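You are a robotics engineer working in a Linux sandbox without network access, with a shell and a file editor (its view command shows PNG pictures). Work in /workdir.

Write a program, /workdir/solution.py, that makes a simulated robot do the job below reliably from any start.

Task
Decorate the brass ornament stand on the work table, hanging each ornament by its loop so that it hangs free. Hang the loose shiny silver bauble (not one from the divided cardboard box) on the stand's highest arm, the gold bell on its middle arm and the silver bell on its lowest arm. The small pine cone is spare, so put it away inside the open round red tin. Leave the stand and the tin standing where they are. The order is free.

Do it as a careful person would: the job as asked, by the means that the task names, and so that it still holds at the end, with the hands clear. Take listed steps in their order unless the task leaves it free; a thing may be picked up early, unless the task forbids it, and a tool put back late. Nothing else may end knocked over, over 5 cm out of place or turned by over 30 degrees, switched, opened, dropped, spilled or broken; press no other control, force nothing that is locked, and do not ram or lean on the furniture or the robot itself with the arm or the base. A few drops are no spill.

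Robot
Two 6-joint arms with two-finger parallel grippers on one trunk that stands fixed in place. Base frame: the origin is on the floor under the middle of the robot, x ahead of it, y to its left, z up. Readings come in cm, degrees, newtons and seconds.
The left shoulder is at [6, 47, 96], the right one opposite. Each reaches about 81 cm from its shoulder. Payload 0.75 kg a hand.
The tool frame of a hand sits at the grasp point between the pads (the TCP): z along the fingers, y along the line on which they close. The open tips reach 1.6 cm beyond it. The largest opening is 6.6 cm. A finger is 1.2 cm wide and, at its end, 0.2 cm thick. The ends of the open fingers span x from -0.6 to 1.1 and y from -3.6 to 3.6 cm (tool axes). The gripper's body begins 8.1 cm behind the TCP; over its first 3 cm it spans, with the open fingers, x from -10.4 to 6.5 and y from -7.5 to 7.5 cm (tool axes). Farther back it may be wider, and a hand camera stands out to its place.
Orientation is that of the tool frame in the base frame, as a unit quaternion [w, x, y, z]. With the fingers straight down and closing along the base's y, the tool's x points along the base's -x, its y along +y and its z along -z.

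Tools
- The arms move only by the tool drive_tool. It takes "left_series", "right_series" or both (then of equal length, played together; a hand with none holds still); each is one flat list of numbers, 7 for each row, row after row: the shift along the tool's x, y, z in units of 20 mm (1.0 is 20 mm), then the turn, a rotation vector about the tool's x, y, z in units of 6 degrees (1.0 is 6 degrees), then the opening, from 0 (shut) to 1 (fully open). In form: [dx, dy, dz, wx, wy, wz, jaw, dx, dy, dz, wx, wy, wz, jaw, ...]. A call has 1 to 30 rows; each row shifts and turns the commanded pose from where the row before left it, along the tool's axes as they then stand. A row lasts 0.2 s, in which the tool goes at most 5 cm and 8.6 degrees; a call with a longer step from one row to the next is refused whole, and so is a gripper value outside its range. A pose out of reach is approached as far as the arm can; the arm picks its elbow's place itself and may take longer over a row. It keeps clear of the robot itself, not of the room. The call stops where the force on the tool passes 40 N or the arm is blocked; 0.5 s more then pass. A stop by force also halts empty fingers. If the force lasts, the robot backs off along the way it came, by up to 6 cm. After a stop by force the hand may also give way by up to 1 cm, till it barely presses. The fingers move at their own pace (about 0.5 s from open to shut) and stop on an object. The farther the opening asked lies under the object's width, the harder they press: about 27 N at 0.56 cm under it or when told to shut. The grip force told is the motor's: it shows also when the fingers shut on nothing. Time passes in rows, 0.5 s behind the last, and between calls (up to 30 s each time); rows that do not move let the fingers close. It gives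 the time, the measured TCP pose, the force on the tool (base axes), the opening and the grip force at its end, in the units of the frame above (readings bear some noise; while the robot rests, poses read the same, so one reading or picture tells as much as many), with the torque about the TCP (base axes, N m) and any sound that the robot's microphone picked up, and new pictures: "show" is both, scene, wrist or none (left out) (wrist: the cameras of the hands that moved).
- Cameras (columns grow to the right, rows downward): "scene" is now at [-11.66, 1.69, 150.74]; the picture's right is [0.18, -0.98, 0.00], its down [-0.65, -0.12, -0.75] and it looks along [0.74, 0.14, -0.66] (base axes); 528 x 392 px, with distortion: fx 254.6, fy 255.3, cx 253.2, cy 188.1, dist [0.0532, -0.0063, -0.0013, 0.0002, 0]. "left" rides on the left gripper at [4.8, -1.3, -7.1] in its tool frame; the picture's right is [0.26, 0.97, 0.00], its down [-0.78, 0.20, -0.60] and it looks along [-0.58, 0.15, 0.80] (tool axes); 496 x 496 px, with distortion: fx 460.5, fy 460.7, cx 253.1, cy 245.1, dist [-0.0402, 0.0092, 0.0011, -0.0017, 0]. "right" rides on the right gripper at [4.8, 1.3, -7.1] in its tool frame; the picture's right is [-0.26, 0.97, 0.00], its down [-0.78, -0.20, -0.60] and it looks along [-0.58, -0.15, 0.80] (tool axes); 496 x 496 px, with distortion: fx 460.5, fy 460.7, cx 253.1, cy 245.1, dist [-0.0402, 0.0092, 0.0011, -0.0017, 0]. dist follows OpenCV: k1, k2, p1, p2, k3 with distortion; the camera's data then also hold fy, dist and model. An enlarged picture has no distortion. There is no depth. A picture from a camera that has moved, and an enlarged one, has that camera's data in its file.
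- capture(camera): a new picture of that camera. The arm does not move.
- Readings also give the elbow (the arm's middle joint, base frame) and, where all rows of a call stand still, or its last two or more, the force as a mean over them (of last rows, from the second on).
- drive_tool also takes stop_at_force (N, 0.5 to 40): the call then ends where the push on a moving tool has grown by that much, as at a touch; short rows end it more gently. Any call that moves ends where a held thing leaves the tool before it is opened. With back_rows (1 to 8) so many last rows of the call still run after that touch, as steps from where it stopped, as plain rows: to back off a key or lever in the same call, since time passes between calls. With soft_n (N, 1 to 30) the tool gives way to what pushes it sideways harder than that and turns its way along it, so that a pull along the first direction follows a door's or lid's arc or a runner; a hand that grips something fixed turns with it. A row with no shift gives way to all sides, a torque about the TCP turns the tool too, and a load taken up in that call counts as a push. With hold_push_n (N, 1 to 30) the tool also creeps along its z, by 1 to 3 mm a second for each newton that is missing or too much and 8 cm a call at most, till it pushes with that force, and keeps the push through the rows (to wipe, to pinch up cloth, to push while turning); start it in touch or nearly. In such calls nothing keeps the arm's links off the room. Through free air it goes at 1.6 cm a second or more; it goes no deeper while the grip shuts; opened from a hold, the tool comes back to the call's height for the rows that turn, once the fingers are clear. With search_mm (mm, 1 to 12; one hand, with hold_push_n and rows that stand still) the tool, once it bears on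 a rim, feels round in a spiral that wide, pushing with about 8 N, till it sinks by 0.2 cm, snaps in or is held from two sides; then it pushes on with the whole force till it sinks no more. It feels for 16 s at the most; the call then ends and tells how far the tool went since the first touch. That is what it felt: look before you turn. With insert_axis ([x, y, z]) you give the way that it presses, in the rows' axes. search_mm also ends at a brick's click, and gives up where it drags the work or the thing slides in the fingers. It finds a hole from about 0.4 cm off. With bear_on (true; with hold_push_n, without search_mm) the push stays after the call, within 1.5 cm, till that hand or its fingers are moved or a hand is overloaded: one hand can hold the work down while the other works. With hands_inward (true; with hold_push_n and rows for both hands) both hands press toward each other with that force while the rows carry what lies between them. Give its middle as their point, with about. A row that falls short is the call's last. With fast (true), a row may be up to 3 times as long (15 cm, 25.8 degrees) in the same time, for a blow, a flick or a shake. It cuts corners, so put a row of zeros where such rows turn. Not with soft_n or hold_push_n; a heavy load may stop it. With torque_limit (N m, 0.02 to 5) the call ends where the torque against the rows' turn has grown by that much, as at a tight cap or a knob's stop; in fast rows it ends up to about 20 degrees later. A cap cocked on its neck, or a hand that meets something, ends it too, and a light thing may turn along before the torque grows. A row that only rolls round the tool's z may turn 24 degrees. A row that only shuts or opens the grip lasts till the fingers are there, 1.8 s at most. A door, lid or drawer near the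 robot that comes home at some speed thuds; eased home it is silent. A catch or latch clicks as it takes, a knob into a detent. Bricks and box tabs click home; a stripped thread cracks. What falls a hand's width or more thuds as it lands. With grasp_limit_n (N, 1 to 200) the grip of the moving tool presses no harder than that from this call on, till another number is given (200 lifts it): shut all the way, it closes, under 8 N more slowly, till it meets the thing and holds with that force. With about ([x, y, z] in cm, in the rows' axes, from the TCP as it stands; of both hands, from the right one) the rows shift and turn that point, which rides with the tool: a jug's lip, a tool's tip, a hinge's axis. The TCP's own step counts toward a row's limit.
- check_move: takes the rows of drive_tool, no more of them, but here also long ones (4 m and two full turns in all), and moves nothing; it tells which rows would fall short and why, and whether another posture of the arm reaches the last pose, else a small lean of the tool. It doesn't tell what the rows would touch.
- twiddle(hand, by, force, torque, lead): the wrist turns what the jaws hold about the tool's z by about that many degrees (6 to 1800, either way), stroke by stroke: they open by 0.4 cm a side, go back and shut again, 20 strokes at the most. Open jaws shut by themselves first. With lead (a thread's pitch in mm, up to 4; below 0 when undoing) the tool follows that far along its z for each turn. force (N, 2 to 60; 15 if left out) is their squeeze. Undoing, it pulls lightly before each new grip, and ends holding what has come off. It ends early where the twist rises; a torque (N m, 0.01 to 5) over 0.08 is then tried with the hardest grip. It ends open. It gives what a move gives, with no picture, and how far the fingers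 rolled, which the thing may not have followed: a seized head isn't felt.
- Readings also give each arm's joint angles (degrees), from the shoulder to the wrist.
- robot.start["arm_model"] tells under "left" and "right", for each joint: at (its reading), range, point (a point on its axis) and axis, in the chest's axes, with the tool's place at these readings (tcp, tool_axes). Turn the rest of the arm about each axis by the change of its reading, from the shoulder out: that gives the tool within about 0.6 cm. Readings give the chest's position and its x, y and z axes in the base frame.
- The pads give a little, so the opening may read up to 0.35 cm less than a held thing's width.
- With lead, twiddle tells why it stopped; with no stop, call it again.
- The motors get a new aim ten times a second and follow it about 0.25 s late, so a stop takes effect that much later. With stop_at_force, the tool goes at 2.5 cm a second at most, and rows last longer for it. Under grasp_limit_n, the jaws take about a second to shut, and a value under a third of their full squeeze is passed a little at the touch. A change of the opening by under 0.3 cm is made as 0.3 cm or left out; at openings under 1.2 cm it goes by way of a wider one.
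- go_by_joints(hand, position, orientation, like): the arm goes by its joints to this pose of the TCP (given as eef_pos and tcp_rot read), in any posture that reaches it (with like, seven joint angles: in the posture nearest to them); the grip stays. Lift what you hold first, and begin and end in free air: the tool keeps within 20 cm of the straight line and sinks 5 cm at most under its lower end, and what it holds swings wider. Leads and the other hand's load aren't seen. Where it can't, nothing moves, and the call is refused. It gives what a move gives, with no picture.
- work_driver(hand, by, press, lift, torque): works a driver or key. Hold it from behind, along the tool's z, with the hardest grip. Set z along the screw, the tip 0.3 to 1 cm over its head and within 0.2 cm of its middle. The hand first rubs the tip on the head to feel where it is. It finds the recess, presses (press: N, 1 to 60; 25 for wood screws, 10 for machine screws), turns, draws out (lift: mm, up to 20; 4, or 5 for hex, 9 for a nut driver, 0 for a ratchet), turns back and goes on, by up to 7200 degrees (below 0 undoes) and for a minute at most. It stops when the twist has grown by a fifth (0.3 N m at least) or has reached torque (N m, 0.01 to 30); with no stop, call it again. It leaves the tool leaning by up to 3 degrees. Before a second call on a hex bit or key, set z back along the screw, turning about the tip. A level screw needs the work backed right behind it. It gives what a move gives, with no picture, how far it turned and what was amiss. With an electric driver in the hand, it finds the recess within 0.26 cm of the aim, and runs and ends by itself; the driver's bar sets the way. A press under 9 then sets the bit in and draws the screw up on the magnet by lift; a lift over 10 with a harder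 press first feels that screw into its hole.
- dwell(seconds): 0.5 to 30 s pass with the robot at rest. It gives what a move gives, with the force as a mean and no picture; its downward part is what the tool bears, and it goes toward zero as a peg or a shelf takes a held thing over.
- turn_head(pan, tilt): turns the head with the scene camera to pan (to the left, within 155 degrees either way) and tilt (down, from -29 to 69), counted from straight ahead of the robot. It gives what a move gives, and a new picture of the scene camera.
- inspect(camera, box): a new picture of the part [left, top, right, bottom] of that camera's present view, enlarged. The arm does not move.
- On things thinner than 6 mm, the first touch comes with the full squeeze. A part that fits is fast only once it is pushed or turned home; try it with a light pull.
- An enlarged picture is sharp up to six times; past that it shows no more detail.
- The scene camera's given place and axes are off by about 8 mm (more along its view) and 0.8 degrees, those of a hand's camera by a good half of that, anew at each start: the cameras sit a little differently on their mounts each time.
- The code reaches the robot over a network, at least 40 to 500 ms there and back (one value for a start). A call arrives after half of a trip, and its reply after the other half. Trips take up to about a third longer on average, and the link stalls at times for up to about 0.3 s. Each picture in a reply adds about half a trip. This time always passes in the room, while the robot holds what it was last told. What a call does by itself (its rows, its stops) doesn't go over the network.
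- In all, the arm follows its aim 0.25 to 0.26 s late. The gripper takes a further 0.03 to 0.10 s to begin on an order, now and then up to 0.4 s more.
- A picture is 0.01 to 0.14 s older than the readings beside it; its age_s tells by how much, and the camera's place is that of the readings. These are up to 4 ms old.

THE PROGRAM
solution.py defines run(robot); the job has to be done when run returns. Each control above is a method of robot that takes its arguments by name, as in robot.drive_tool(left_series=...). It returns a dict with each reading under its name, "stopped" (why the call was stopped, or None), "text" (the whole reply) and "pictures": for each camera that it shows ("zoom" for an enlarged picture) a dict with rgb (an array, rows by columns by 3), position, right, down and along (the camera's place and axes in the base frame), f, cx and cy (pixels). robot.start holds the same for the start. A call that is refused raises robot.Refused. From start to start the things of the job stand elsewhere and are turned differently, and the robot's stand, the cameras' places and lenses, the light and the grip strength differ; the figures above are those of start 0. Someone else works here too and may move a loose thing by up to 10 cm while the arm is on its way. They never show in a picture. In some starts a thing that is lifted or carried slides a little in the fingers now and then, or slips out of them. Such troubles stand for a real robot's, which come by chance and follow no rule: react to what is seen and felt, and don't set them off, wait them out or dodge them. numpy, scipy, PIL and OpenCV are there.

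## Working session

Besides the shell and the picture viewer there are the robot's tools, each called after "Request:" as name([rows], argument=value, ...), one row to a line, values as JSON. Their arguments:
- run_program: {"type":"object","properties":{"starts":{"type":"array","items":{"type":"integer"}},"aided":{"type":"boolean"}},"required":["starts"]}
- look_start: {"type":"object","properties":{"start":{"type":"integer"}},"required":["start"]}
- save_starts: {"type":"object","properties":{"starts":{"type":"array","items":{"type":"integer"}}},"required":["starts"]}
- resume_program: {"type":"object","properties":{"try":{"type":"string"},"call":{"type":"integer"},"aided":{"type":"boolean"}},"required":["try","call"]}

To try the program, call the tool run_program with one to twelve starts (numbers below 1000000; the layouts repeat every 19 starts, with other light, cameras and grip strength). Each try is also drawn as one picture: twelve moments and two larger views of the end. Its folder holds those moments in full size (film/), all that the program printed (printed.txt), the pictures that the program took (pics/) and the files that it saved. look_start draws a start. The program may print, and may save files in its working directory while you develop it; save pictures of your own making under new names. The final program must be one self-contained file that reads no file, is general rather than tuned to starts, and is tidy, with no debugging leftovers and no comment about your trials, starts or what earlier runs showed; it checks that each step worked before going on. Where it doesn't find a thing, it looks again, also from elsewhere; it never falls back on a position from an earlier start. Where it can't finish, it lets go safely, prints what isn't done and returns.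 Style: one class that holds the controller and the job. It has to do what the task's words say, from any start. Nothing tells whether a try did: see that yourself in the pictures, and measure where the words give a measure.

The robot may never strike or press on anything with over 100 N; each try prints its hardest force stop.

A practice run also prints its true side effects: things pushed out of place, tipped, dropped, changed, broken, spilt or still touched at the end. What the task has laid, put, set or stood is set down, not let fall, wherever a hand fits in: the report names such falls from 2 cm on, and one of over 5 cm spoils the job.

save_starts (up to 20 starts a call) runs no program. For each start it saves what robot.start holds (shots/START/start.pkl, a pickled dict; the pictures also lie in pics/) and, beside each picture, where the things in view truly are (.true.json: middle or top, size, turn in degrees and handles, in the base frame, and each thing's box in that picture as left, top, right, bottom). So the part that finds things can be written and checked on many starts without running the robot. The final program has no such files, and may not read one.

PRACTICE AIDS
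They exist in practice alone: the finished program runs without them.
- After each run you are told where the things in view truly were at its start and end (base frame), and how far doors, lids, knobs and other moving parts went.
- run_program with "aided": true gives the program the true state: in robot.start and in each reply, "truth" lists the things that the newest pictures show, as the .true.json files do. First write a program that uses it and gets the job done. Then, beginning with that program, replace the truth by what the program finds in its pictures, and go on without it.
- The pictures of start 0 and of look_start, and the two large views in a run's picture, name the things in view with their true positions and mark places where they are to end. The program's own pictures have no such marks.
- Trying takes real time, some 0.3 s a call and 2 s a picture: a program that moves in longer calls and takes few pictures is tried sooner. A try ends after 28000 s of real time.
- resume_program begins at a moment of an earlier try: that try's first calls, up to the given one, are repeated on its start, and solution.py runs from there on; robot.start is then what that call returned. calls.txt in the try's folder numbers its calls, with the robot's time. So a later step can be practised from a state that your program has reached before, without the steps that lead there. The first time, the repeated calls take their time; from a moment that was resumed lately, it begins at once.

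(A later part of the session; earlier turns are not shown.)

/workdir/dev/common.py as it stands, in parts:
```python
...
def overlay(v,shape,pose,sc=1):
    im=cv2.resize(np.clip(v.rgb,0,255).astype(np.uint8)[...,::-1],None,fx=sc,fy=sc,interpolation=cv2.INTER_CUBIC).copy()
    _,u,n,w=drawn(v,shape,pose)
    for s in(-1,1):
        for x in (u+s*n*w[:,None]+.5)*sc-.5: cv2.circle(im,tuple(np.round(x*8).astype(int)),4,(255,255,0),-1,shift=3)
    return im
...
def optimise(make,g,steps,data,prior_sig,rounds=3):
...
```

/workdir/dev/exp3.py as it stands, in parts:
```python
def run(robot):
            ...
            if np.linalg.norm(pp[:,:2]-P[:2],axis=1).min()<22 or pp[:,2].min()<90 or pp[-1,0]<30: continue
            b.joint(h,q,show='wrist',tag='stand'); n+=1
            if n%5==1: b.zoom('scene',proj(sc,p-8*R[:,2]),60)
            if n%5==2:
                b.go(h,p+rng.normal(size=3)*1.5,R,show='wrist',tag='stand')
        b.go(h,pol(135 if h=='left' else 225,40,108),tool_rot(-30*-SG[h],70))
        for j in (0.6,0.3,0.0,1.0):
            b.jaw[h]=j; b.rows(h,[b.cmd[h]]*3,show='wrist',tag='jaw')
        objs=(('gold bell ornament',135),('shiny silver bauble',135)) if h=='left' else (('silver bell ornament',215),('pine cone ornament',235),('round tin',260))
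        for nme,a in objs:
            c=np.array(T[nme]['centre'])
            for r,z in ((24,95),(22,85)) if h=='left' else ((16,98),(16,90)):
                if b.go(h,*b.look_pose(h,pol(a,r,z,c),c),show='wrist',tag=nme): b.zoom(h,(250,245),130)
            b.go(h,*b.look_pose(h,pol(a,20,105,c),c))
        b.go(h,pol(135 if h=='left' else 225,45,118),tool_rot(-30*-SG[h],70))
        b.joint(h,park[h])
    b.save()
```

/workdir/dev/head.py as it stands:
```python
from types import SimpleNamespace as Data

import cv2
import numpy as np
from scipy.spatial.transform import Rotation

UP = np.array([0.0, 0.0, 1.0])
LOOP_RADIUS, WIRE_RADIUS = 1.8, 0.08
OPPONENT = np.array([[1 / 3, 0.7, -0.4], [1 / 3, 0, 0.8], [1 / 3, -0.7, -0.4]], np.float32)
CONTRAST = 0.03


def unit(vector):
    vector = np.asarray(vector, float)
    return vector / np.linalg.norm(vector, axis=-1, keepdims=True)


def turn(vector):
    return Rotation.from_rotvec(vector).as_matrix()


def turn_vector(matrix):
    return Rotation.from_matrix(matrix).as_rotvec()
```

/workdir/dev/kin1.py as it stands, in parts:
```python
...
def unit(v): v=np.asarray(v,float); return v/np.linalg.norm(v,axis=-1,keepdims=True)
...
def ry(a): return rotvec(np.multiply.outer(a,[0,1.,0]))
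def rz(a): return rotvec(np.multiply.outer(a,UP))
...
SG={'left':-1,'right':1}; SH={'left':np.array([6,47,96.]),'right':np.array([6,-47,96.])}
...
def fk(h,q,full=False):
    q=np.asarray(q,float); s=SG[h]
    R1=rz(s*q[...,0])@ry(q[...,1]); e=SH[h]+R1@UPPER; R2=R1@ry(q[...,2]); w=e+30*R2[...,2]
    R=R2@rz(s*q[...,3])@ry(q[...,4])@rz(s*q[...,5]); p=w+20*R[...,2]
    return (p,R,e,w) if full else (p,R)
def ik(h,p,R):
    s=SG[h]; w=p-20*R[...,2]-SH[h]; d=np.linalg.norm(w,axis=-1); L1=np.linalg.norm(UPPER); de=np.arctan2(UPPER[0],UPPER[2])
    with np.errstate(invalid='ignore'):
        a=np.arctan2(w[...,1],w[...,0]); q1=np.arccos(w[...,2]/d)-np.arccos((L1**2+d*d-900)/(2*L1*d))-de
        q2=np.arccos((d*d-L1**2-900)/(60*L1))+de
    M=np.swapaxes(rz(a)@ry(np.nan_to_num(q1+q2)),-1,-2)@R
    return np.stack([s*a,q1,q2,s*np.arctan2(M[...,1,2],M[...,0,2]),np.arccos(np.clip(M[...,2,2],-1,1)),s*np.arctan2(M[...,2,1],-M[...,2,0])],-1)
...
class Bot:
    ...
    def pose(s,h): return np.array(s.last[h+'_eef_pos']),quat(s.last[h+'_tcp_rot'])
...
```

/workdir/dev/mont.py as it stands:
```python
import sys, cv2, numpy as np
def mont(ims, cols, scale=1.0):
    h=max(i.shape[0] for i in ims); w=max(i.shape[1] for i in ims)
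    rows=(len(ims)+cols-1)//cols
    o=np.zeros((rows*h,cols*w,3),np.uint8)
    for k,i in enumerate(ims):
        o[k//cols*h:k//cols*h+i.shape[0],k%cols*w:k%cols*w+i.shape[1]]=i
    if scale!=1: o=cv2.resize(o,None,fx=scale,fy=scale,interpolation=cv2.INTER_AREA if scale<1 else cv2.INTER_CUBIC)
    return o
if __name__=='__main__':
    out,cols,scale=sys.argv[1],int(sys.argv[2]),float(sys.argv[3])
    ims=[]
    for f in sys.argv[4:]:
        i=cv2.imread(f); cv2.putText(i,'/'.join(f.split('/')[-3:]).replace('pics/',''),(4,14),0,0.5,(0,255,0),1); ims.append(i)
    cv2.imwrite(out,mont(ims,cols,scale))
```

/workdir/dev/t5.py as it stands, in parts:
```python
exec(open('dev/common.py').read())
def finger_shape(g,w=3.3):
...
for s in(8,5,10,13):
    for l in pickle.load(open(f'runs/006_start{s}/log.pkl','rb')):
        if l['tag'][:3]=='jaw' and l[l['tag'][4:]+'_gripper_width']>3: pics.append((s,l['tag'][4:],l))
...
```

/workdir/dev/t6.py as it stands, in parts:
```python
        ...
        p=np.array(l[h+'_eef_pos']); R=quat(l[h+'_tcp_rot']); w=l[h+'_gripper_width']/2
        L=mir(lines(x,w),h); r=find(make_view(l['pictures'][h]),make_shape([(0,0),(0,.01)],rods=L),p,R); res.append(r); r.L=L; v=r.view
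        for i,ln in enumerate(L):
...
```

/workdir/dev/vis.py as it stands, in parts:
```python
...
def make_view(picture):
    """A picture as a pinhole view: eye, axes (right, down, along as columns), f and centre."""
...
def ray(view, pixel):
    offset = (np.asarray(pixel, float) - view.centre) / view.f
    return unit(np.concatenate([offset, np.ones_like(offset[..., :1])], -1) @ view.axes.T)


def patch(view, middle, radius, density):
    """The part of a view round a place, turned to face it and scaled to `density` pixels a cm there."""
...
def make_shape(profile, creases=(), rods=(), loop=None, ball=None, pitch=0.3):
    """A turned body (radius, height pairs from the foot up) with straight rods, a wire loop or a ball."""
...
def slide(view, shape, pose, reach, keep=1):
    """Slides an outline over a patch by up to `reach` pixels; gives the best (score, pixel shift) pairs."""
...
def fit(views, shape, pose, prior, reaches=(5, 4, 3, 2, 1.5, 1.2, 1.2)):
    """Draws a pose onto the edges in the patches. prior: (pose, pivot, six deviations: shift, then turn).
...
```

```bash
cd /workdir; cat > dev/t7.py <<'E'
exec(open('dev/common.py').read())
def bell(g):
    global LOOP_RADIUS; LOOP_RADIUS=g['R']
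    return make_shape([(0,0),(2.8,0),(g['r1'],g['z1']),(g['r2'],g['z2']),(g['r3'],g['z3']),(g['r4'],g['z4']),(0,g['z5'])],creases=(5,),loop=g['zc'],pitch=.25)
def ball(g):
    global LOOP_RADIUS; LOOP_RADIUS=g['R']
    return make_shape([(0,2.9),(g['r'],2.9),(g['r'],g['z']),(0,g['z'])],creases=(2,),loop=g['zc'],ball=3.0,pitch=.25)
def tin(g): return make_shape([(0,0),(g['r0'],0),(5.2,5.5),(0,5.5)],creases=(2,),pitch=.4)
def locate(v,S,pose,mid,rad=9):
    m=pose[0]+pose[1][:,2]*mid; c=patch(v,m,rad+4,9.); cand=[]
    for roll in np.radians([-6,0,6]):
      for d in np.arange(-2.4,2.5,.8):
        r=turn(c.axes[:,2]*roll); p=(m+r@(pose[0]-m)+d*c.axes[:,2],r@pose[1])
        for sc,sh in slide(c,S,p,36):
            r2=turn(np.cross(c.axes[:,2],ray(c,c.centre+sh))); cand.append((sc,(c.eye+r2@(p[0]-c.eye),r2@p[1])))
    cand.sort(key=lambda x:-x[0]); f=patch(v,m,rad+2,18.)
    b=max([fit([f],S,p,(pose,m,[2]*3+[.1]*3),(7,5,4,3,2,1.5,1.2)) for _,p in cand[:4]],key=lambda r:r.score); b.view=f; return b
D={}
for s in(8,5,10,13):
    for l in pickle.load(open(f'runs/006_start{s}/log.pkl','rb')):
        n,_,h=l['tag'].rpartition(' ')
        if n in('gold bell ornament','silver bell ornament','shiny silver bauble','round tin','pine cone ornament') and l.get('pictures'):
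            o={o['name']:o for o in l['truth']}[n]; R=rz(np.radians(o['yaw']))@turn([np.radians(o['tilt']),0,0]); c=np.array(o['centre'])
            D.setdefault(n.split()[-2 if 'bell' in n or 'cone' in n else -1],[]).append((make_view(l['pictures'][h]),(c-R[:,2]*(2.3 if 'bauble' in n else o['size'][2]/2),R)))
ims=[]
for k,mk,g,st,mid in(('bell',bell,dict(r1=2.1,z1=1.2,r2=1.85,z2=2.6,r3=1.6,z3=4.1,r4=1.1,z4=5.1,z5=5.5,zc=7.3,R=1.8),dict(R=.02,zc=.04,r4=.03,z4=.05,r1=.04,z1=.08,r2=.03,z2=.15,r3=.03,z3=.08),4.6),
                 ('bauble',ball,dict(r=.5,z=3.8,zc=5.7,R=1.8),dict(R=.02,zc=.04,r=.03,z=.04),2),('tin',tin,dict(r0=5.2),dict(r0=.04),2.7)):
    for it in range(2):
        res=[locate(v,mk(g),p,mid) for v,p in D[k]]; print(k,np.round([r.share for r in res],2),np.round([r.loop_share for r in res],2))
        data=[[r.view,r.pose] for r in res if r.share>.4]
        g=optimise(mk,g,st,data,[2]*3+[.1]*3,2)
    ims+=[overlay(d[0],mk(g),d[1]) for d in data[:: max(1,len(data)//5)][:(6 if k=='bell' else 2)]]
ims+=[overlay(patch(v,p[0]+UP*5,7,28),bell(dict(r1=2.1,z1=1.2,r2=1.85,z2=2.6,r3=1.6,z3=4.1,r4=1.1,z4=5.1,z5=5.5,zc=7.3,R=1.8)),(p[0]+100,p[1])) for v,p in D['cone'][1:4:2]]
cv2.imwrite('v/a.png',mont(ims,4))
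E
timeout 550 python3 dev/t7.py
```

```text
bell [0.64 0.6  0.6  0.61 0.83 0.63 0.61 0.67 0.77 0.74 0.67 0.71 0.82 0.71 0.59 0.67] [0.48 0.67 0.65 0.8  0.98 0.72 0.63 0.73 0.77 0.82 0.76 0.81 0.98 0.97 0.68 0.73]
0.7088 {'r1': 2.14, 'z1': 1.2, 'r2': 1.82, 'z2': 2.6, 'r3': 1.57, 'z3': 4.02, 'r4': 1.07, 'z4': 5.1, 'z5': 5.5, 'zc': 7.3, 'R': 1.82}
0.7065 {'r1': 2.14, 'z1': 1.2, 'r2': 1.82, 'z2': 2.6, 'r3': 1.59, 'z3': 3.97, 'r4': 1.09, 'z4': 5.07, 'z5': 5.5, 'zc': 7.3, 'R': 1.82}
bell [0.68 0.63 0.64 0.7  0.83 0.63 0.64 0.67 0.79 0.74 0.7  0.73 0.82 0.73 0.66 0.67] [0.67 0.61 0.67 0.81 0.98 0.7  0.72 0.74 0.82 0.78 0.84 0.84 0.98 0.96 0.81 0.8 ]
0.7176 {'r1': 2.06, 'z1': 1.44, 'r2': 1.82, 'z2': 2.6, 'r3': 1.59, 'z3': 3.97, 'r4': 1.09, 'z4': 5.07, 'z5': 5.5, 'zc': 7.26, 'R': 1.84}
0.7175 {'r1': 2.06, 'z1': 1.44, 'r2': 1.82, 'z2': 2.6, 'r3': 1.59, 'z3': 3.97, 'r4': 1.09, 'z4': 5.04, 'z5': 5.5, 'zc': 7.24, 'R': 1.84}
bauble [0.75 0.79 0.66 0.69 0.73 0.79 0.7  0.75] [0.78 0.83 0.73 0.74 0.79 0.81 0.71 0.81]
0.7455 {'r': 0.53, 'z': 3.76, 'zc': 5.66, 'R': 1.86}
0.7531 {'r': 0.57, 'z': 3.74, 'zc': 5.64, 'R': 1.87}
bauble [0.82 0.88 0.72 0.77 0.75 0.84 0.8  0.81] [0.88 0.92 0.78 0.88 0.86 0.91 0.88 0.9 ]
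0.7511 {'r': 0.57, 'z': 3.7, 'zc': 5.6, 'R': 1.87}
0.7511 {'r': 0.57, 'z': 3.72, 'zc': 5.6, 'R': 1.86}
tin [0.74 0.77 0.72 0.65 0.69 0.76] [0. 0. 0. 0. 0. 0.]
0.7812 {'r0': 5.2}
0.7813 {'r0': 5.2}
tin [0.74 0.77 0.72 0.65 0.69 0.76] [0. 0. 0. 0. 0. 0.]
0.7812 {'r0': 5.2}
0.7813 {'r0': 5.2}
```

View /workdir/v/a.png

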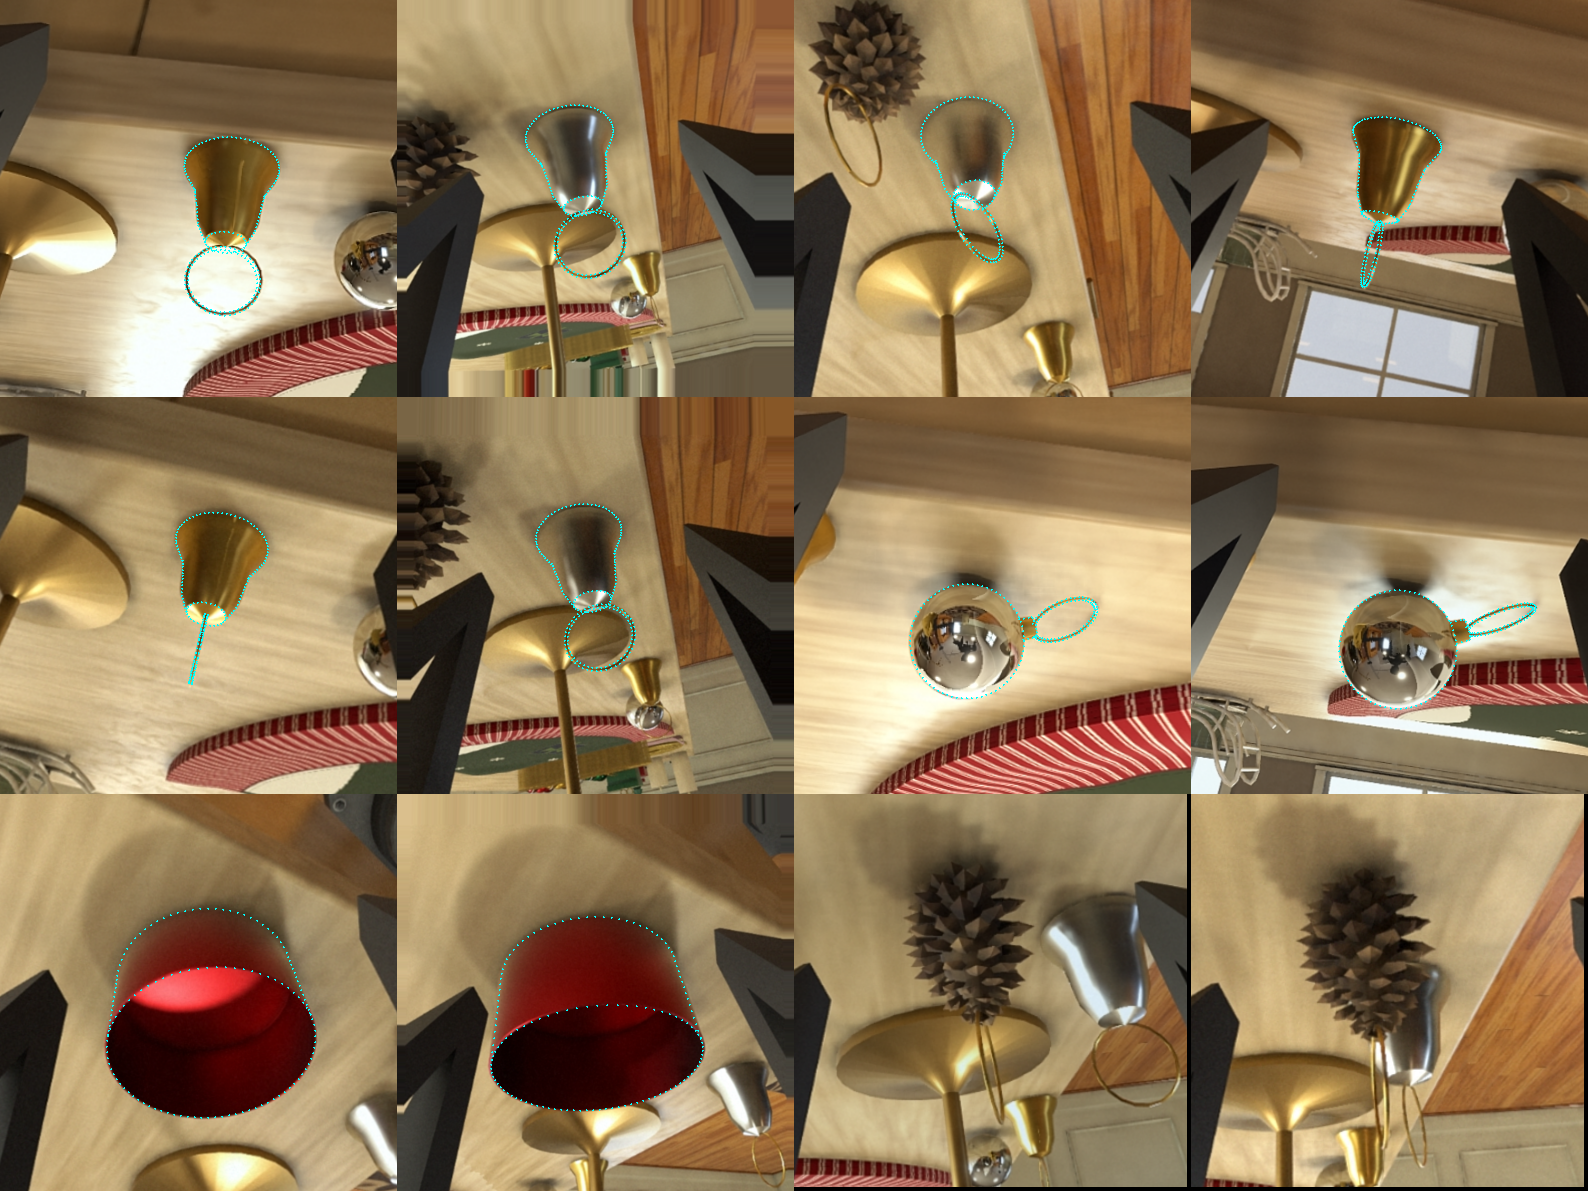

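```bash
cd /workdir; cat > dev/t8.py <<'E'
import sys; sys.path.insert(0,'dev')
from kin1 import *
np.set_printoptions(linewidth=200,suppress=True,precision=3)
def levers(h,q):
    p,R,e,w=fk(h,q,True); s=SG[h]; W=rz(s*q[0]); R2=W@ry(q[1]+q[2]); R3=R2@rz(s*q[3])
    tq=lambda v,a: np.cross(v,-UP)@a
    z=R[:,2]; x=R[:,0]; u=unit(e-SH[h]); f=R2[:,2]
    return [[],[tq(u,W[:,1]),tq(f,W[:,1]),tq(z,W[:,1])],[tq(f,W[:,1]),tq(z,W[:,1])],[tq(z,f*s),tq(x,f*s)],[tq(z,R3[:,1]),tq(x,R3[:,1])],[tq(x,z*s)]]
D={}
for s in(8,5,10,13):
    L=pickle.load(open(f'runs/006_start{s}/log.pkl','rb'))
    for h in SG:
        prev=None
        for l in L:
            if h+'_joint angles' not in l: continue
            q=np.radians(np.array(l[h+'_joint angles'])[[0,1,3,4,5,6]]); c=ik(h,*l['cmd'][h])
            if prev is not None and l['tag'].endswith(h): D.setdefault((s,h),[]).append((np.degrees(q-c),np.degrees(q-prev),levers(h,q)))
            prev=q
for j in range(6):
    X=[];Y=[];S=[];K=[]
    for k,d in D.items():
        for e,dq,lv in d:
            if abs(dq[j])>1.5 and np.abs(e).max()<5: X.append(lv[j]+[1]); Y.append(e[j]); S.append(np.sign(dq[j])); K.append(k)
    X,Y,S=map(np.array,(X,Y,S))
    for sg in(1,-1):
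        m=S==sg; c=np.linalg.lstsq(X[m],Y[m],rcond=None)[0]; r=Y[m]-X[m]@c; Km=[k for k,b in zip(K,m) if b]
        print(j,sg,m.sum(),c,'res %.2f'%r.std(),'by start',np.array([np.mean([x for x,k2 in zip(r,Km) if k2==k]) for k in D]).round(2),'within %.2f'%np.mean([np.std([x for x,k2 in zip(r,Km) if k2==k]) for k in D]))
E
python3 dev/t8.py
```

```text
0 1 86 [-0.088] res 0.61 by start [ 0.37  0.03  0.49 -0.75  0.28  0.37 -0.21 -0.51] within 0.41
0 -1 113 [-0.011] res 0.68 by start [ 0.44  0.02  0.38 -0.66  0.43  0.21 -0.6  -0.36] within 0.50
1 1 105 [ 0.569  0.169  0.199 -0.717] res 0.32 by start [ 0.08  0.22  0.04 -0.14  0.2  -0.07 -0.14 -0.08] within 0.28
1 -1 97 [ 1.763  1.938  0.745 -1.009] res 0.40 by start [ 0.29 -0.12  0.55 -0.26  0.11 -0.04 -0.42  0.02] within 0.27
2 1 112 [ 0.491  0.067 -0.654] res 0.31 by start [ 0.15 -0.16  0.02  0.06 -0.05 -0.05  0.04 -0.  ] within 0.28
2 -1 105 [0.75  0.071 0.049] res 0.47 by start [ 0.23 -0.22 -0.01  0.19  0.04  0.06 -0.39  0.05] within 0.40
3 1 105 [ 0.496  0.015 -0.136] res 0.96 by start [-0.98 -0.26 -1.    0.98 -0.91 -0.39  1.1   0.71] within 0.42
3 -1 97 [-0.354  0.383 -0.296] res 0.75 by start [-0.68  0.01 -0.75  1.13 -0.56 -0.35  0.67  0.55] within 0.35
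4 1 102 [ 0.018 -0.001 -0.204] res 0.36 by start [-0.27  0.14 -0.18  0.24 -0.06 -0.19  0.25 -0.02] within 0.30
4 -1 108 [-0.185 -0.042  0.369] res 0.34 by start [-0.22  0.06 -0.28  0.16  0.01  0.08  0.19  0.02] within 0.29
5 1 98 [ 0.229 -0.188] res 0.58 by start [ 0.3   0.14  0.43 -0.68  0.28  0.33 -0.26 -0.36] within 0.40
5 -1 118 [-0.053  0.006] res 0.64 by start [ 0.49  0.07  0.54 -0.69  0.58  0.26 -0.55 -0.4 ] within 0.40
```

```bash
cd /workdir; ls -la dev runs shots | head -100; cat dev/head.py; cat dev/vis.py
```

```text
dev:
total 112
drwxr-xr-x 2 agent agent  4096 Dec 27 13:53 .
drwxr-xr-x 8 agent agent  4096 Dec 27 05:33 ..
-rw-r--r-- 1 agent agent  1022 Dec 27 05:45 an2.py
-rw-r--r-- 1 agent agent  2134 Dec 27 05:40 ba1.py
-rw-r--r-- 1 agent agent  2691 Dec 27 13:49 common.py
-rw-r--r-- 1 agent agent   265 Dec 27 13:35 dog.py
-rw-r--r-- 1 agent agent   884 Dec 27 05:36 exp1.py
-rw-r--r-- 1 agent agent   582 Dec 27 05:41 exp2.py
-rw-r--r-- 1 agent agent  2217 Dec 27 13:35 exp3.py
-rw-r--r-- 1 agent agent   574 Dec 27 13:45 head.py
-rw-r--r-- 1 agent agent  4193 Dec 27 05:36 kin0.py
-rw-r--r-- 1 agent agent  4439 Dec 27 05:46 kin1.py
-rw-r--r-- 1 agent agent  1710 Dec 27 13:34 mock.py
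-rw-r--r-- 1 agent agent   738 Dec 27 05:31 mont.py
-rw-r--r-- 1 agent agent  3120 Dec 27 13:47 t1.py
-rw-r--r-- 1 agent agent  1294 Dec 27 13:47 t2.py
-rw-r--r-- 1 agent agent  1681 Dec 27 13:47 t3.py
-rw-r--r-- 1 agent agent   774 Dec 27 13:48 t4.py
-rw-r--r-- 1 agent agent  2245 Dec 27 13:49 t5.py
-rw-r--r-- 1 agent agent  2758 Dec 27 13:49 t6.py
-rw-r--r-- 1 agent agent  2607 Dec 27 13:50 t7.py
-rw-r--r-- 1 agent agent  1499 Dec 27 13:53 t8.py
-rw-r--r-- 1 agent agent 13649 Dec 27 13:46 vis.py

runs:
total 60
drwxr-xr-x 15 agent agent 4096 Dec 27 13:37 .
drwxr-xr-x  8 agent agent 4096 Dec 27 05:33 ..
drwxr-xr-x  4 agent agent 4096 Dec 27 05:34 002_start8
drwxr-xr-x  4 agent agent 4096 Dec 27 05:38 003_start8
drwxr-xr-x  4 agent agent 4096 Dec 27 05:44 004_start5
drwxr-xr-x  4 agent agent 4096 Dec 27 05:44 004_start7
drwxr-xr-x  4 agent agent 4096 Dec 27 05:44 004_start8
drwxr-xr-x  4 agent agent 4096 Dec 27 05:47 005_start1
drwxr-xr-x  4 agent agent 4096 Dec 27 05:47 005_start10
drwxr-xr-x  4 agent agent 4096 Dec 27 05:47 005_start13
drwxr-xr-x  4 agent agent 4096 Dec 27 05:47 005_start8
drwxr-xr-x  4 agent agent 4096 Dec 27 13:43 006_start10
drwxr-xr-x  4 agent agent 4096 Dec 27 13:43 006_start13
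drwxr-xr-x  4 agent agent 4096 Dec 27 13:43 006_start5
drwxr-xr-x  4 agent agent 4096 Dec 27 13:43 006_start8

shots:
total 84
drwxr-xr-x 21 agent agent 4096 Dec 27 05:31 .
drwxr-xr-x  8 agent agent 4096 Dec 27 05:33 ..
drwxr-xr-x  3 agent agent 4096 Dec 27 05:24 0
drwxr-xr-x  3 agent agent 4096 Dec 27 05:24 1
drwxr-xr-x  3 agent agent 4096 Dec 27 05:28 10
drwxr-xr-x  3 agent agent 4096 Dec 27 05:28 11
drwxr-xr-x  3 agent agent 4096 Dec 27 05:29 12
drwxr-xr-x  3 agent agent 4096 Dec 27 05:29 13
drwxr-xr-x  3 agent agent 4096 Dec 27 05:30 14
drwxr-xr-x  3 agent agent 4096 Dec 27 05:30 15
drwxr-xr-x  3 agent agent 4096 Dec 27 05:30 16
drwxr-xr-x  3 agent agent 4096 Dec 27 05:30 17
drwxr-xr-x  3 agent agent 4096 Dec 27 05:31 18
drwxr-xr-x  3 agent agent 4096 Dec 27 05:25 2
drwxr-xr-x  3 agent agent 4096 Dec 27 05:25 3
drwxr-xr-x  3 agent agent 4096 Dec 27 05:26 4
drwxr-xr-x  3 agent agent 4096 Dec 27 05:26 5
drwxr-xr-x  3 agent agent 4096 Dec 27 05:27 6
drwxr-xr-x  3 agent agent 4096 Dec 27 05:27 7
drwxr-xr-x  3 agent agent 4096 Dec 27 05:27 8
drwxr-xr-x  3 agent agent 4096 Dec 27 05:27 9
from types import SimpleNamespace as Data

import cv2
import numpy as np
from scipy.spatial.transform import Rotation

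UP = np.array([0.0, 0.0, 1.0])
LOOP_RADIUS, WIRE_RADIUS = 1.8, 0.08
OPPONENT = np.array([[1 / 3, 0.7, -0.4], [1 / 3, 0, 0.8], [1 / 3, -0.7, -0.4]], np.float32)
CONTRAST = 0.03


def unit(vector):
    vector = np.asarray(vector, float)
    return vector / np.linalg.norm(vector, axis=-1, keepdims=True)


def turn(vector):
    return Rotation.from_rotvec(vector).as_matrix()


def turn_vector(matrix):
    return Rotation.from_matrix(matrix).as_rotvec()


# ---------------------------------------------------------------- pictures

def make_view(picture):
    """A picture as a pinhole view: eye, axes (right, down, along as columns), f and centre."""
    rgb = np.ascontiguousarray(picture['rgb'], np.uint8)
    f, cx, cy = picture['f'], picture['cx'], picture['cy']
    if 'dist' in picture:
        lens = np.array([[f, 0, cx], [0, picture['fy'], cy], [0, 0, 1]])
        ideal = np.array([[f, 0, cx], [0, f, cy], [0, 0, 1]])
        maps = cv2.initUndistortRectifyMap(lens, np.array(picture['dist'], float), None, ideal,
                                           rgb.shape[1::-1], cv2.CV_32FC1)
        rgb = cv2.remap(rgb, *maps, cv2.INTER_CUBIC, borderMode=cv2.BORDER_REPLICATE)
    axes = Rotation.from_matrix(np.column_stack([picture[k] for k in ('right', 'down', 'along')])).as_matrix()
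    return Data(rgb=rgb, eye=np.array(picture['position'], float), axes=axes, f=f, centre=np.array([cx, cy]),
                clear=np.ones(rgb.shape[:2], np.uint8))


def project(view, points):
    local = (np.asarray(points) - view.eye) @ view.axes
    return view.centre + view.f * local[..., :2] / np.maximum(local[..., 2:], 1.0)


def ray(view, pixel):
    offset = (np.asarray(pixel, float) - view.centre) / view.f
    return unit(np.concatenate([offset, np.ones_like(offset[..., :1])], -1) @ view.axes.T)


def patch(view, middle, radius, density):
    """The part of a view round a place, turned to face it and scaled to `density` pixels a cm there."""
    along = unit(middle - view.eye)
    right = unit(np.cross(view.axes[:, 1], along))
    axes = np.column_stack([right, np.cross(along, right), along])
    f, half = density * np.linalg.norm(middle - view.eye), int(radius * density)
    source = np.array([[view.f, 0, view.centre[0]], [0, view.f, view.centre[1]], [0, 0, 1]])
    warp = source @ view.axes.T @ axes @ np.linalg.inv([[f, 0, half], [0, f, half], [0, 0, 1]])
    image = view.rgb.astype(np.float32)
    if view.f > f:
        image = cv2.GaussianBlur(image, (0, 0), 0.4 * view.f / f)
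    size, back = (2 * half + 1,) * 2, cv2.WARP_INVERSE_MAP
    rgb = cv2.warpPerspective(image, warp, size, flags=cv2.INTER_LINEAR | back, borderMode=cv2.BORDER_REPLICATE)
    clear = cv2.warpPerspective(view.clear, warp, size, flags=cv2.INTER_NEAREST | back)
    tones = np.log(rgb + 25) @ OPPONENT
    return Data(rgb=rgb, tones=cv2.GaussianBlur(tones, (0, 0), 0.7), eye=view.eye, axes=axes, f=f,
                centre=np.array([half, half], float), clear=cv2.erode(clear, np.ones((5, 5), np.uint8)), maps=None)


def sample(image, pixels):
    pixels = np.asarray(pixels, np.float32)
    flat = pixels.reshape(len(pixels), -1, 2)
    values = cv2.remap(image, flat, None, cv2.INTER_LINEAR, borderMode=cv2.BORDER_CONSTANT)
    return values.reshape(pixels.shape[:-1] + image.shape[2:])


# ---------------------------------------------------------------- shapes and their outlines

def make_shape(profile, creases=(), rods=(), loop=None, ball=None, pitch=0.3):
    """A turned body (radius, height pairs from the foot up) with straight rods, a wire loop or a ball."""
    profile = np.array(profile, float)
    points, tangents, radii = [np.zeros((0, 3))], [np.zeros((0, 3))], [np.zeros(0)]
    for start, end, radius, gap in rods:
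        count = max(2, round(np.linalg.norm(end - start) / gap))
        points.append(start + np.outer((np.arange(count) + 0.5) / count, end - start))
        tangents.append(np.tile(unit(end - start), (count, 1)))
        radii.append(np.full(count, radius))
    if loop is not None:
        angle = np.arange(48) * np.pi / 24
        circle = np.column_stack([np.cos(angle), 0 * angle, np.sin(angle)])
        points.append(loop * UP + LOOP_RADIUS * circle)
        tangents.append(np.cross(circle, [0, 1, 0]))
        radii.append(np.full(48, WIRE_RADIUS))
    return Data(profile=profile, creases=creases, loop=loop, ball=ball, pitch=pitch,
                wires=(np.vstack(points), np.vstack(tangents), np.concatenate(radii)))


def outline(shape, pose, eye):
    """Points, tangents and rod radii (0 at a plain edge) of what is seen of a shape, in the base frame."""
    place, axes = pose
    eye = (eye - place) @ axes
    bearing, distance = np.arctan2(eye[1], eye[0]), np.hypot(eye[0], eye[1]) + 1e-6
    profile, sides = shape.profile, np.diff(shape.profile, axis=0)
    normals = unit(sides[:, ::-1] * [1, -1])
    facing = normals[:, 0] * profile[:-1, 0] - normals[:, 1] * (eye[2] - profile[:-1, 1])
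    limits = np.arccos(np.clip(facing / (np.maximum(normals[:, 0], 1e-6) * distance), -1, 1))
    points, tangents = [], []
    for start, side, limit in zip(profile, sides, limits):
        count = round(np.linalg.norm(side) / shape.pitch)
        if 0 < limit < np.pi and count and start[0] + side[0] / 2 > 0.1:
            along = start + np.outer((np.arange(count) + 0.5) / count, side)
            for angle in (bearing - limit, bearing + limit):
                spread = np.array([[np.cos(angle), np.sin(angle), 0], UP])
                points.append(along @ spread)
                tangents.append(np.tile(unit(side) @ spread, (count, 1)))
    for index in range(1, len(profile) - 1):
        radius, height = profile[index]
        low, high = (0 if index in shape.creases else limits[index - 1]), limits[index]
        high = max(limits[index - 1], high) if index in shape.creases else high
        if index not in shape.creases:
            convex = sides[index - 1, 0] * sides[index, 1] > sides[index - 1, 1] * sides[index, 0]
            low, high = sorted((low, high)) if convex else (0, 0)
        count = round((high - low) * radius / shape.pitch)
        angle = low + (np.arange(count) + 0.5) / max(count, 1) * (high - low)
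        angle = bearing + np.r_[angle, -angle]
        circle = np.column_stack([np.cos(angle), np.sin(angle), 0 * angle])
        points.append(radius * circle + height * UP)
        tangents.append(circle[:, [1, 0, 2]] * [-1, 1, 0])
    if shape.ball:
        towards, sine = unit(eye), min(shape.ball / np.linalg.norm(eye), 0.95)
        across = unit(np.cross(towards, [0.31, 0.52, 0.79]))
        angle = np.arange(72)[:, None] * np.pi / 36
        circle = np.cos(angle) * across + np.sin(angle) * np.cross(towards, across)
        points.append(shape.ball * (sine * towards + np.sqrt(1 - sine ** 2) * circle))
        tangents.append(np.cross(towards, circle))
    points, tangents = np.vstack(points + [shape.wires[0]]), np.vstack(tangents + [shape.wires[1]])
    radii = np.r_[np.zeros(len(points) - len(shape.wires[2])), shape.wires[2]]
    sight = points[:, None] + unit(eye - points)[:, None] * np.linspace(0.4, 8, 20)[:, None]
    wall = np.interp(sight[..., 2], profile[:, 1], profile[:, 0], left=0, right=0)
    hidden = np.hypot(sight[..., 0], sight[..., 1]) < wall - 0.06
    if shape.ball:
        hidden |= np.linalg.norm(sight, axis=-1) < shape.ball - 0.06
    seen = ~hidden.any(1)
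    return place + points[seen] @ axes.T, tangents[seen] @ axes.T, radii[seen]


def drawn(view, shape, pose):
    """The outline in a patch: points, pixels, unit normals and half widths (0 at a plain edge)."""
    points, tangents, radii = outline(shape, pose, view.eye)
    pixels = project(view, points)
    along = unit(project(view, points + 0.05 * tangents) - pixels + 1e-9)
    widths = radii * view.f / np.maximum((points - view.eye) @ view.axes[:, 2], 1)
    return points, pixels, along[:, ::-1] * [1, -1], widths


# ---------------------------------------------------------------- fitting shapes to views

def edge_maps(view):
    """How clearly an edge of each of eight directions passes near each pixel; clutter counts nothing."""
    if view.maps is None:
        dx, dy = (cv2.Sobel(view.tones, cv2.CV_32F, *order, scale=1 / 8) for order in ((1, 0), (0, 1)))
        xx, xy, yy = (cv2.GaussianBlur((a * b).sum(-1), (0, 0), 0.8) for a, b in ((dx, dx), (dx, dy), (dy, dy)))
        total, maps = xx + yy, []
        gain = np.sqrt(total) / (np.sqrt(total) + CONTRAST) * view.clear
        for angle in np.arange(8) * np.pi / 4:
            agreement = ((xx - yy) * np.float32(np.cos(angle)) + 2 * xy * np.float32(np.sin(angle))) / (total + 1e-7)
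            maps.append(cv2.dilate(gain * np.maximum(agreement, 0) ** 2, np.ones((3, 3), np.uint8)))
        mean = np.mean(maps, 0)
        view.maps = [cv2.GaussianBlur(layer - mean, (0, 0), 0.8) for layer in maps]
    return view.maps


def slide(view, shape, pose, reach, keep=1):
    """Slides an outline over a patch by up to `reach` pixels; gives the best (score, pixel shift) pairs."""
    _, pixels, normals, widths = drawn(view, shape, pose)
    thick = widths > 2
    flank = (widths * thick)[:, None] * normals
    pixels, normals = np.vstack([pixels + flank, (pixels - flank)[thick]]), np.vstack([normals, normals[thick]])
    layers = np.round(np.arctan2(normals[:, 1], normals[:, 0]) * 8 / np.pi).astype(int) % 8
    maps, size = edge_maps(view), len(view.tones)
    total = np.zeros((2 * reach + 1,) * 2, np.float32)
    for (x, y), layer in zip(np.round(pixels).astype(int) - reach, layers):
        left, top, right, bottom = max(x, 0), max(y, 0), min(x + len(total), size), min(y + len(total), size)
        if left < right and top < bottom:
            total[top - y:bottom - y, left - x:right - x] += maps[layer][top:bottom, left:right]
    found = []
    for _ in range(keep):
        _, score, _, where = cv2.minMaxLoc(total)
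        found.append((score / max(len(pixels), 1), np.array(where, float) - reach))
        cv2.circle(total, where, 8, -1e3, -1)
    return found


def edge_profiles(view, pixels, normals, widths, offsets):
    """The strength (0 to 1) of the expected edge, rod or wire at offsets along each normal."""
    along = normals[:, None, None, ::-1] * [1, -1] * np.array([-1.5, 0, 1.5])[:, None]

    def slope(shift):
        spots = pixels[:, None, None] + normals[:, None, None] * (offsets + shift[:, None])[:, :, None, None] + along
        step = 0.6 * normals[:, None, None]
        return (sample(view.tones, spots + step) - sample(view.tones, spots - step)).mean(2) / 1.2

    half = np.where(widths > 0, np.maximum(widths, 1.2), 0)
    near, far = slope(-half), slope(half)
    pair = np.sqrt(np.linalg.norm(near, axis=-1) * np.linalg.norm(far, axis=-1))
    ridge = np.sqrt(np.maximum(-(near * far).sum(-1), 0))
    strength = np.where(((widths > 0) & (widths < 2))[:, None], ridge, pair)
    return strength / (strength + CONTRAST)


def fit(views, shape, pose, prior, reaches=(5, 4, 3, 2, 1.5, 1.2, 1.2)):
    """Draws a pose onto the edges in the patches. prior: (pose, pivot, six deviations: shift, then turn).

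    Gives the pose, its covariance, a score, and the shares of the outline and the loop that lie on edges."""
    (place0, axes0), pivot, deviations = prior
    weight = np.diag(np.asarray(deviations, float) ** -2)
    anchor = (pivot - place0) @ axes0
    place, axes = pose
    result = Data(pose=pose, score=-1.0, share=0.0, loop_share=0.0, seen=0.0, covariance=np.linalg.inv(weight))
    for reach in reaches:
        centre, rows, errors, trust, support, wire, total = place + axes @ anchor, [], [], [], [], [], 0
        offsets = np.arange(-2 * reach - 1, 2 * reach + 1.1, 0.5)
        for view in views:
            points, pixels, normals, widths = drawn(view, shape, (place, axes))
            total += len(points)
            usable = sample(view.clear, pixels) > 0 if len(points) else np.zeros(0, bool)
            if usable.sum() < 4:
                continue
            points, pixels, normals, widths = points[usable], pixels[usable], normals[usable], widths[usable]
            strength = edge_profiles(view, pixels, normals, widths, offsets)
            before, here, after = strength[:, :-2], strength[:, 1:-1], strength[:, 2:]
            peaks = here * ((here >= before) & (here > after))
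            best = np.arange(len(points)), np.argmax(peaks * np.exp(-0.5 * (offsets[1:-1] / reach) ** 2), 1)
            bend = np.minimum(before[best] + after[best] - 2 * here[best], -1e-6)
            error = offsets[1:-1][best[1]] + np.clip(0.25 * (before[best] - after[best]) / bend, -0.25, 0.25)
            local = (points - view.eye) @ view.axes
            slope = np.column_stack([normals, -(normals * local[:, :2]).sum(1) / local[:, 2]])
            slope = slope * view.f / local[:, 2:] @ view.axes.T
            rows.append(np.hstack([slope, np.cross(points - centre, slope)]))
            errors.append(error)
            trust.append(peaks[best] ** 2)
            support.append(np.clip(peaks[best] * 2.5 - 0.5, 0, 1) * np.exp(-0.5 * (error / 0.8) ** 2))
            wire.append((widths > 0) & (shape.loop is not None))
        if not rows:
            return result
        rows, errors, trust, support, wire = (np.concatenate(a) for a in (rows, errors, trust, support, wire))
        strayed = np.r_[centre - pivot, turn_vector(axes @ axes0.T)]
        step = np.zeros(6)
        for _ in range(4):
            weights = trust / (1 + ((errors - rows @ step) / (0.45 * reach)) ** 2) ** 2
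            normal = rows.T @ (rows * weights[:, None]) + weight
            step = np.linalg.solve(normal, rows.T @ (weights * errors) - weight @ strayed)
        place, axes = centre + step[:3] + turn(step[3:]) @ (place - centre), turn(step[3:]) @ axes
    return Data(pose=(place, axes), covariance=np.linalg.inv(normal), share=support.mean(), seen=len(support) / total,
                loop_share=support[wire].mean() if wire.any() else 0.0,
                score=(support.sum() + 0.2 * (total - len(support))) / total - 0.004 * strayed @ weight @ strayed)
```

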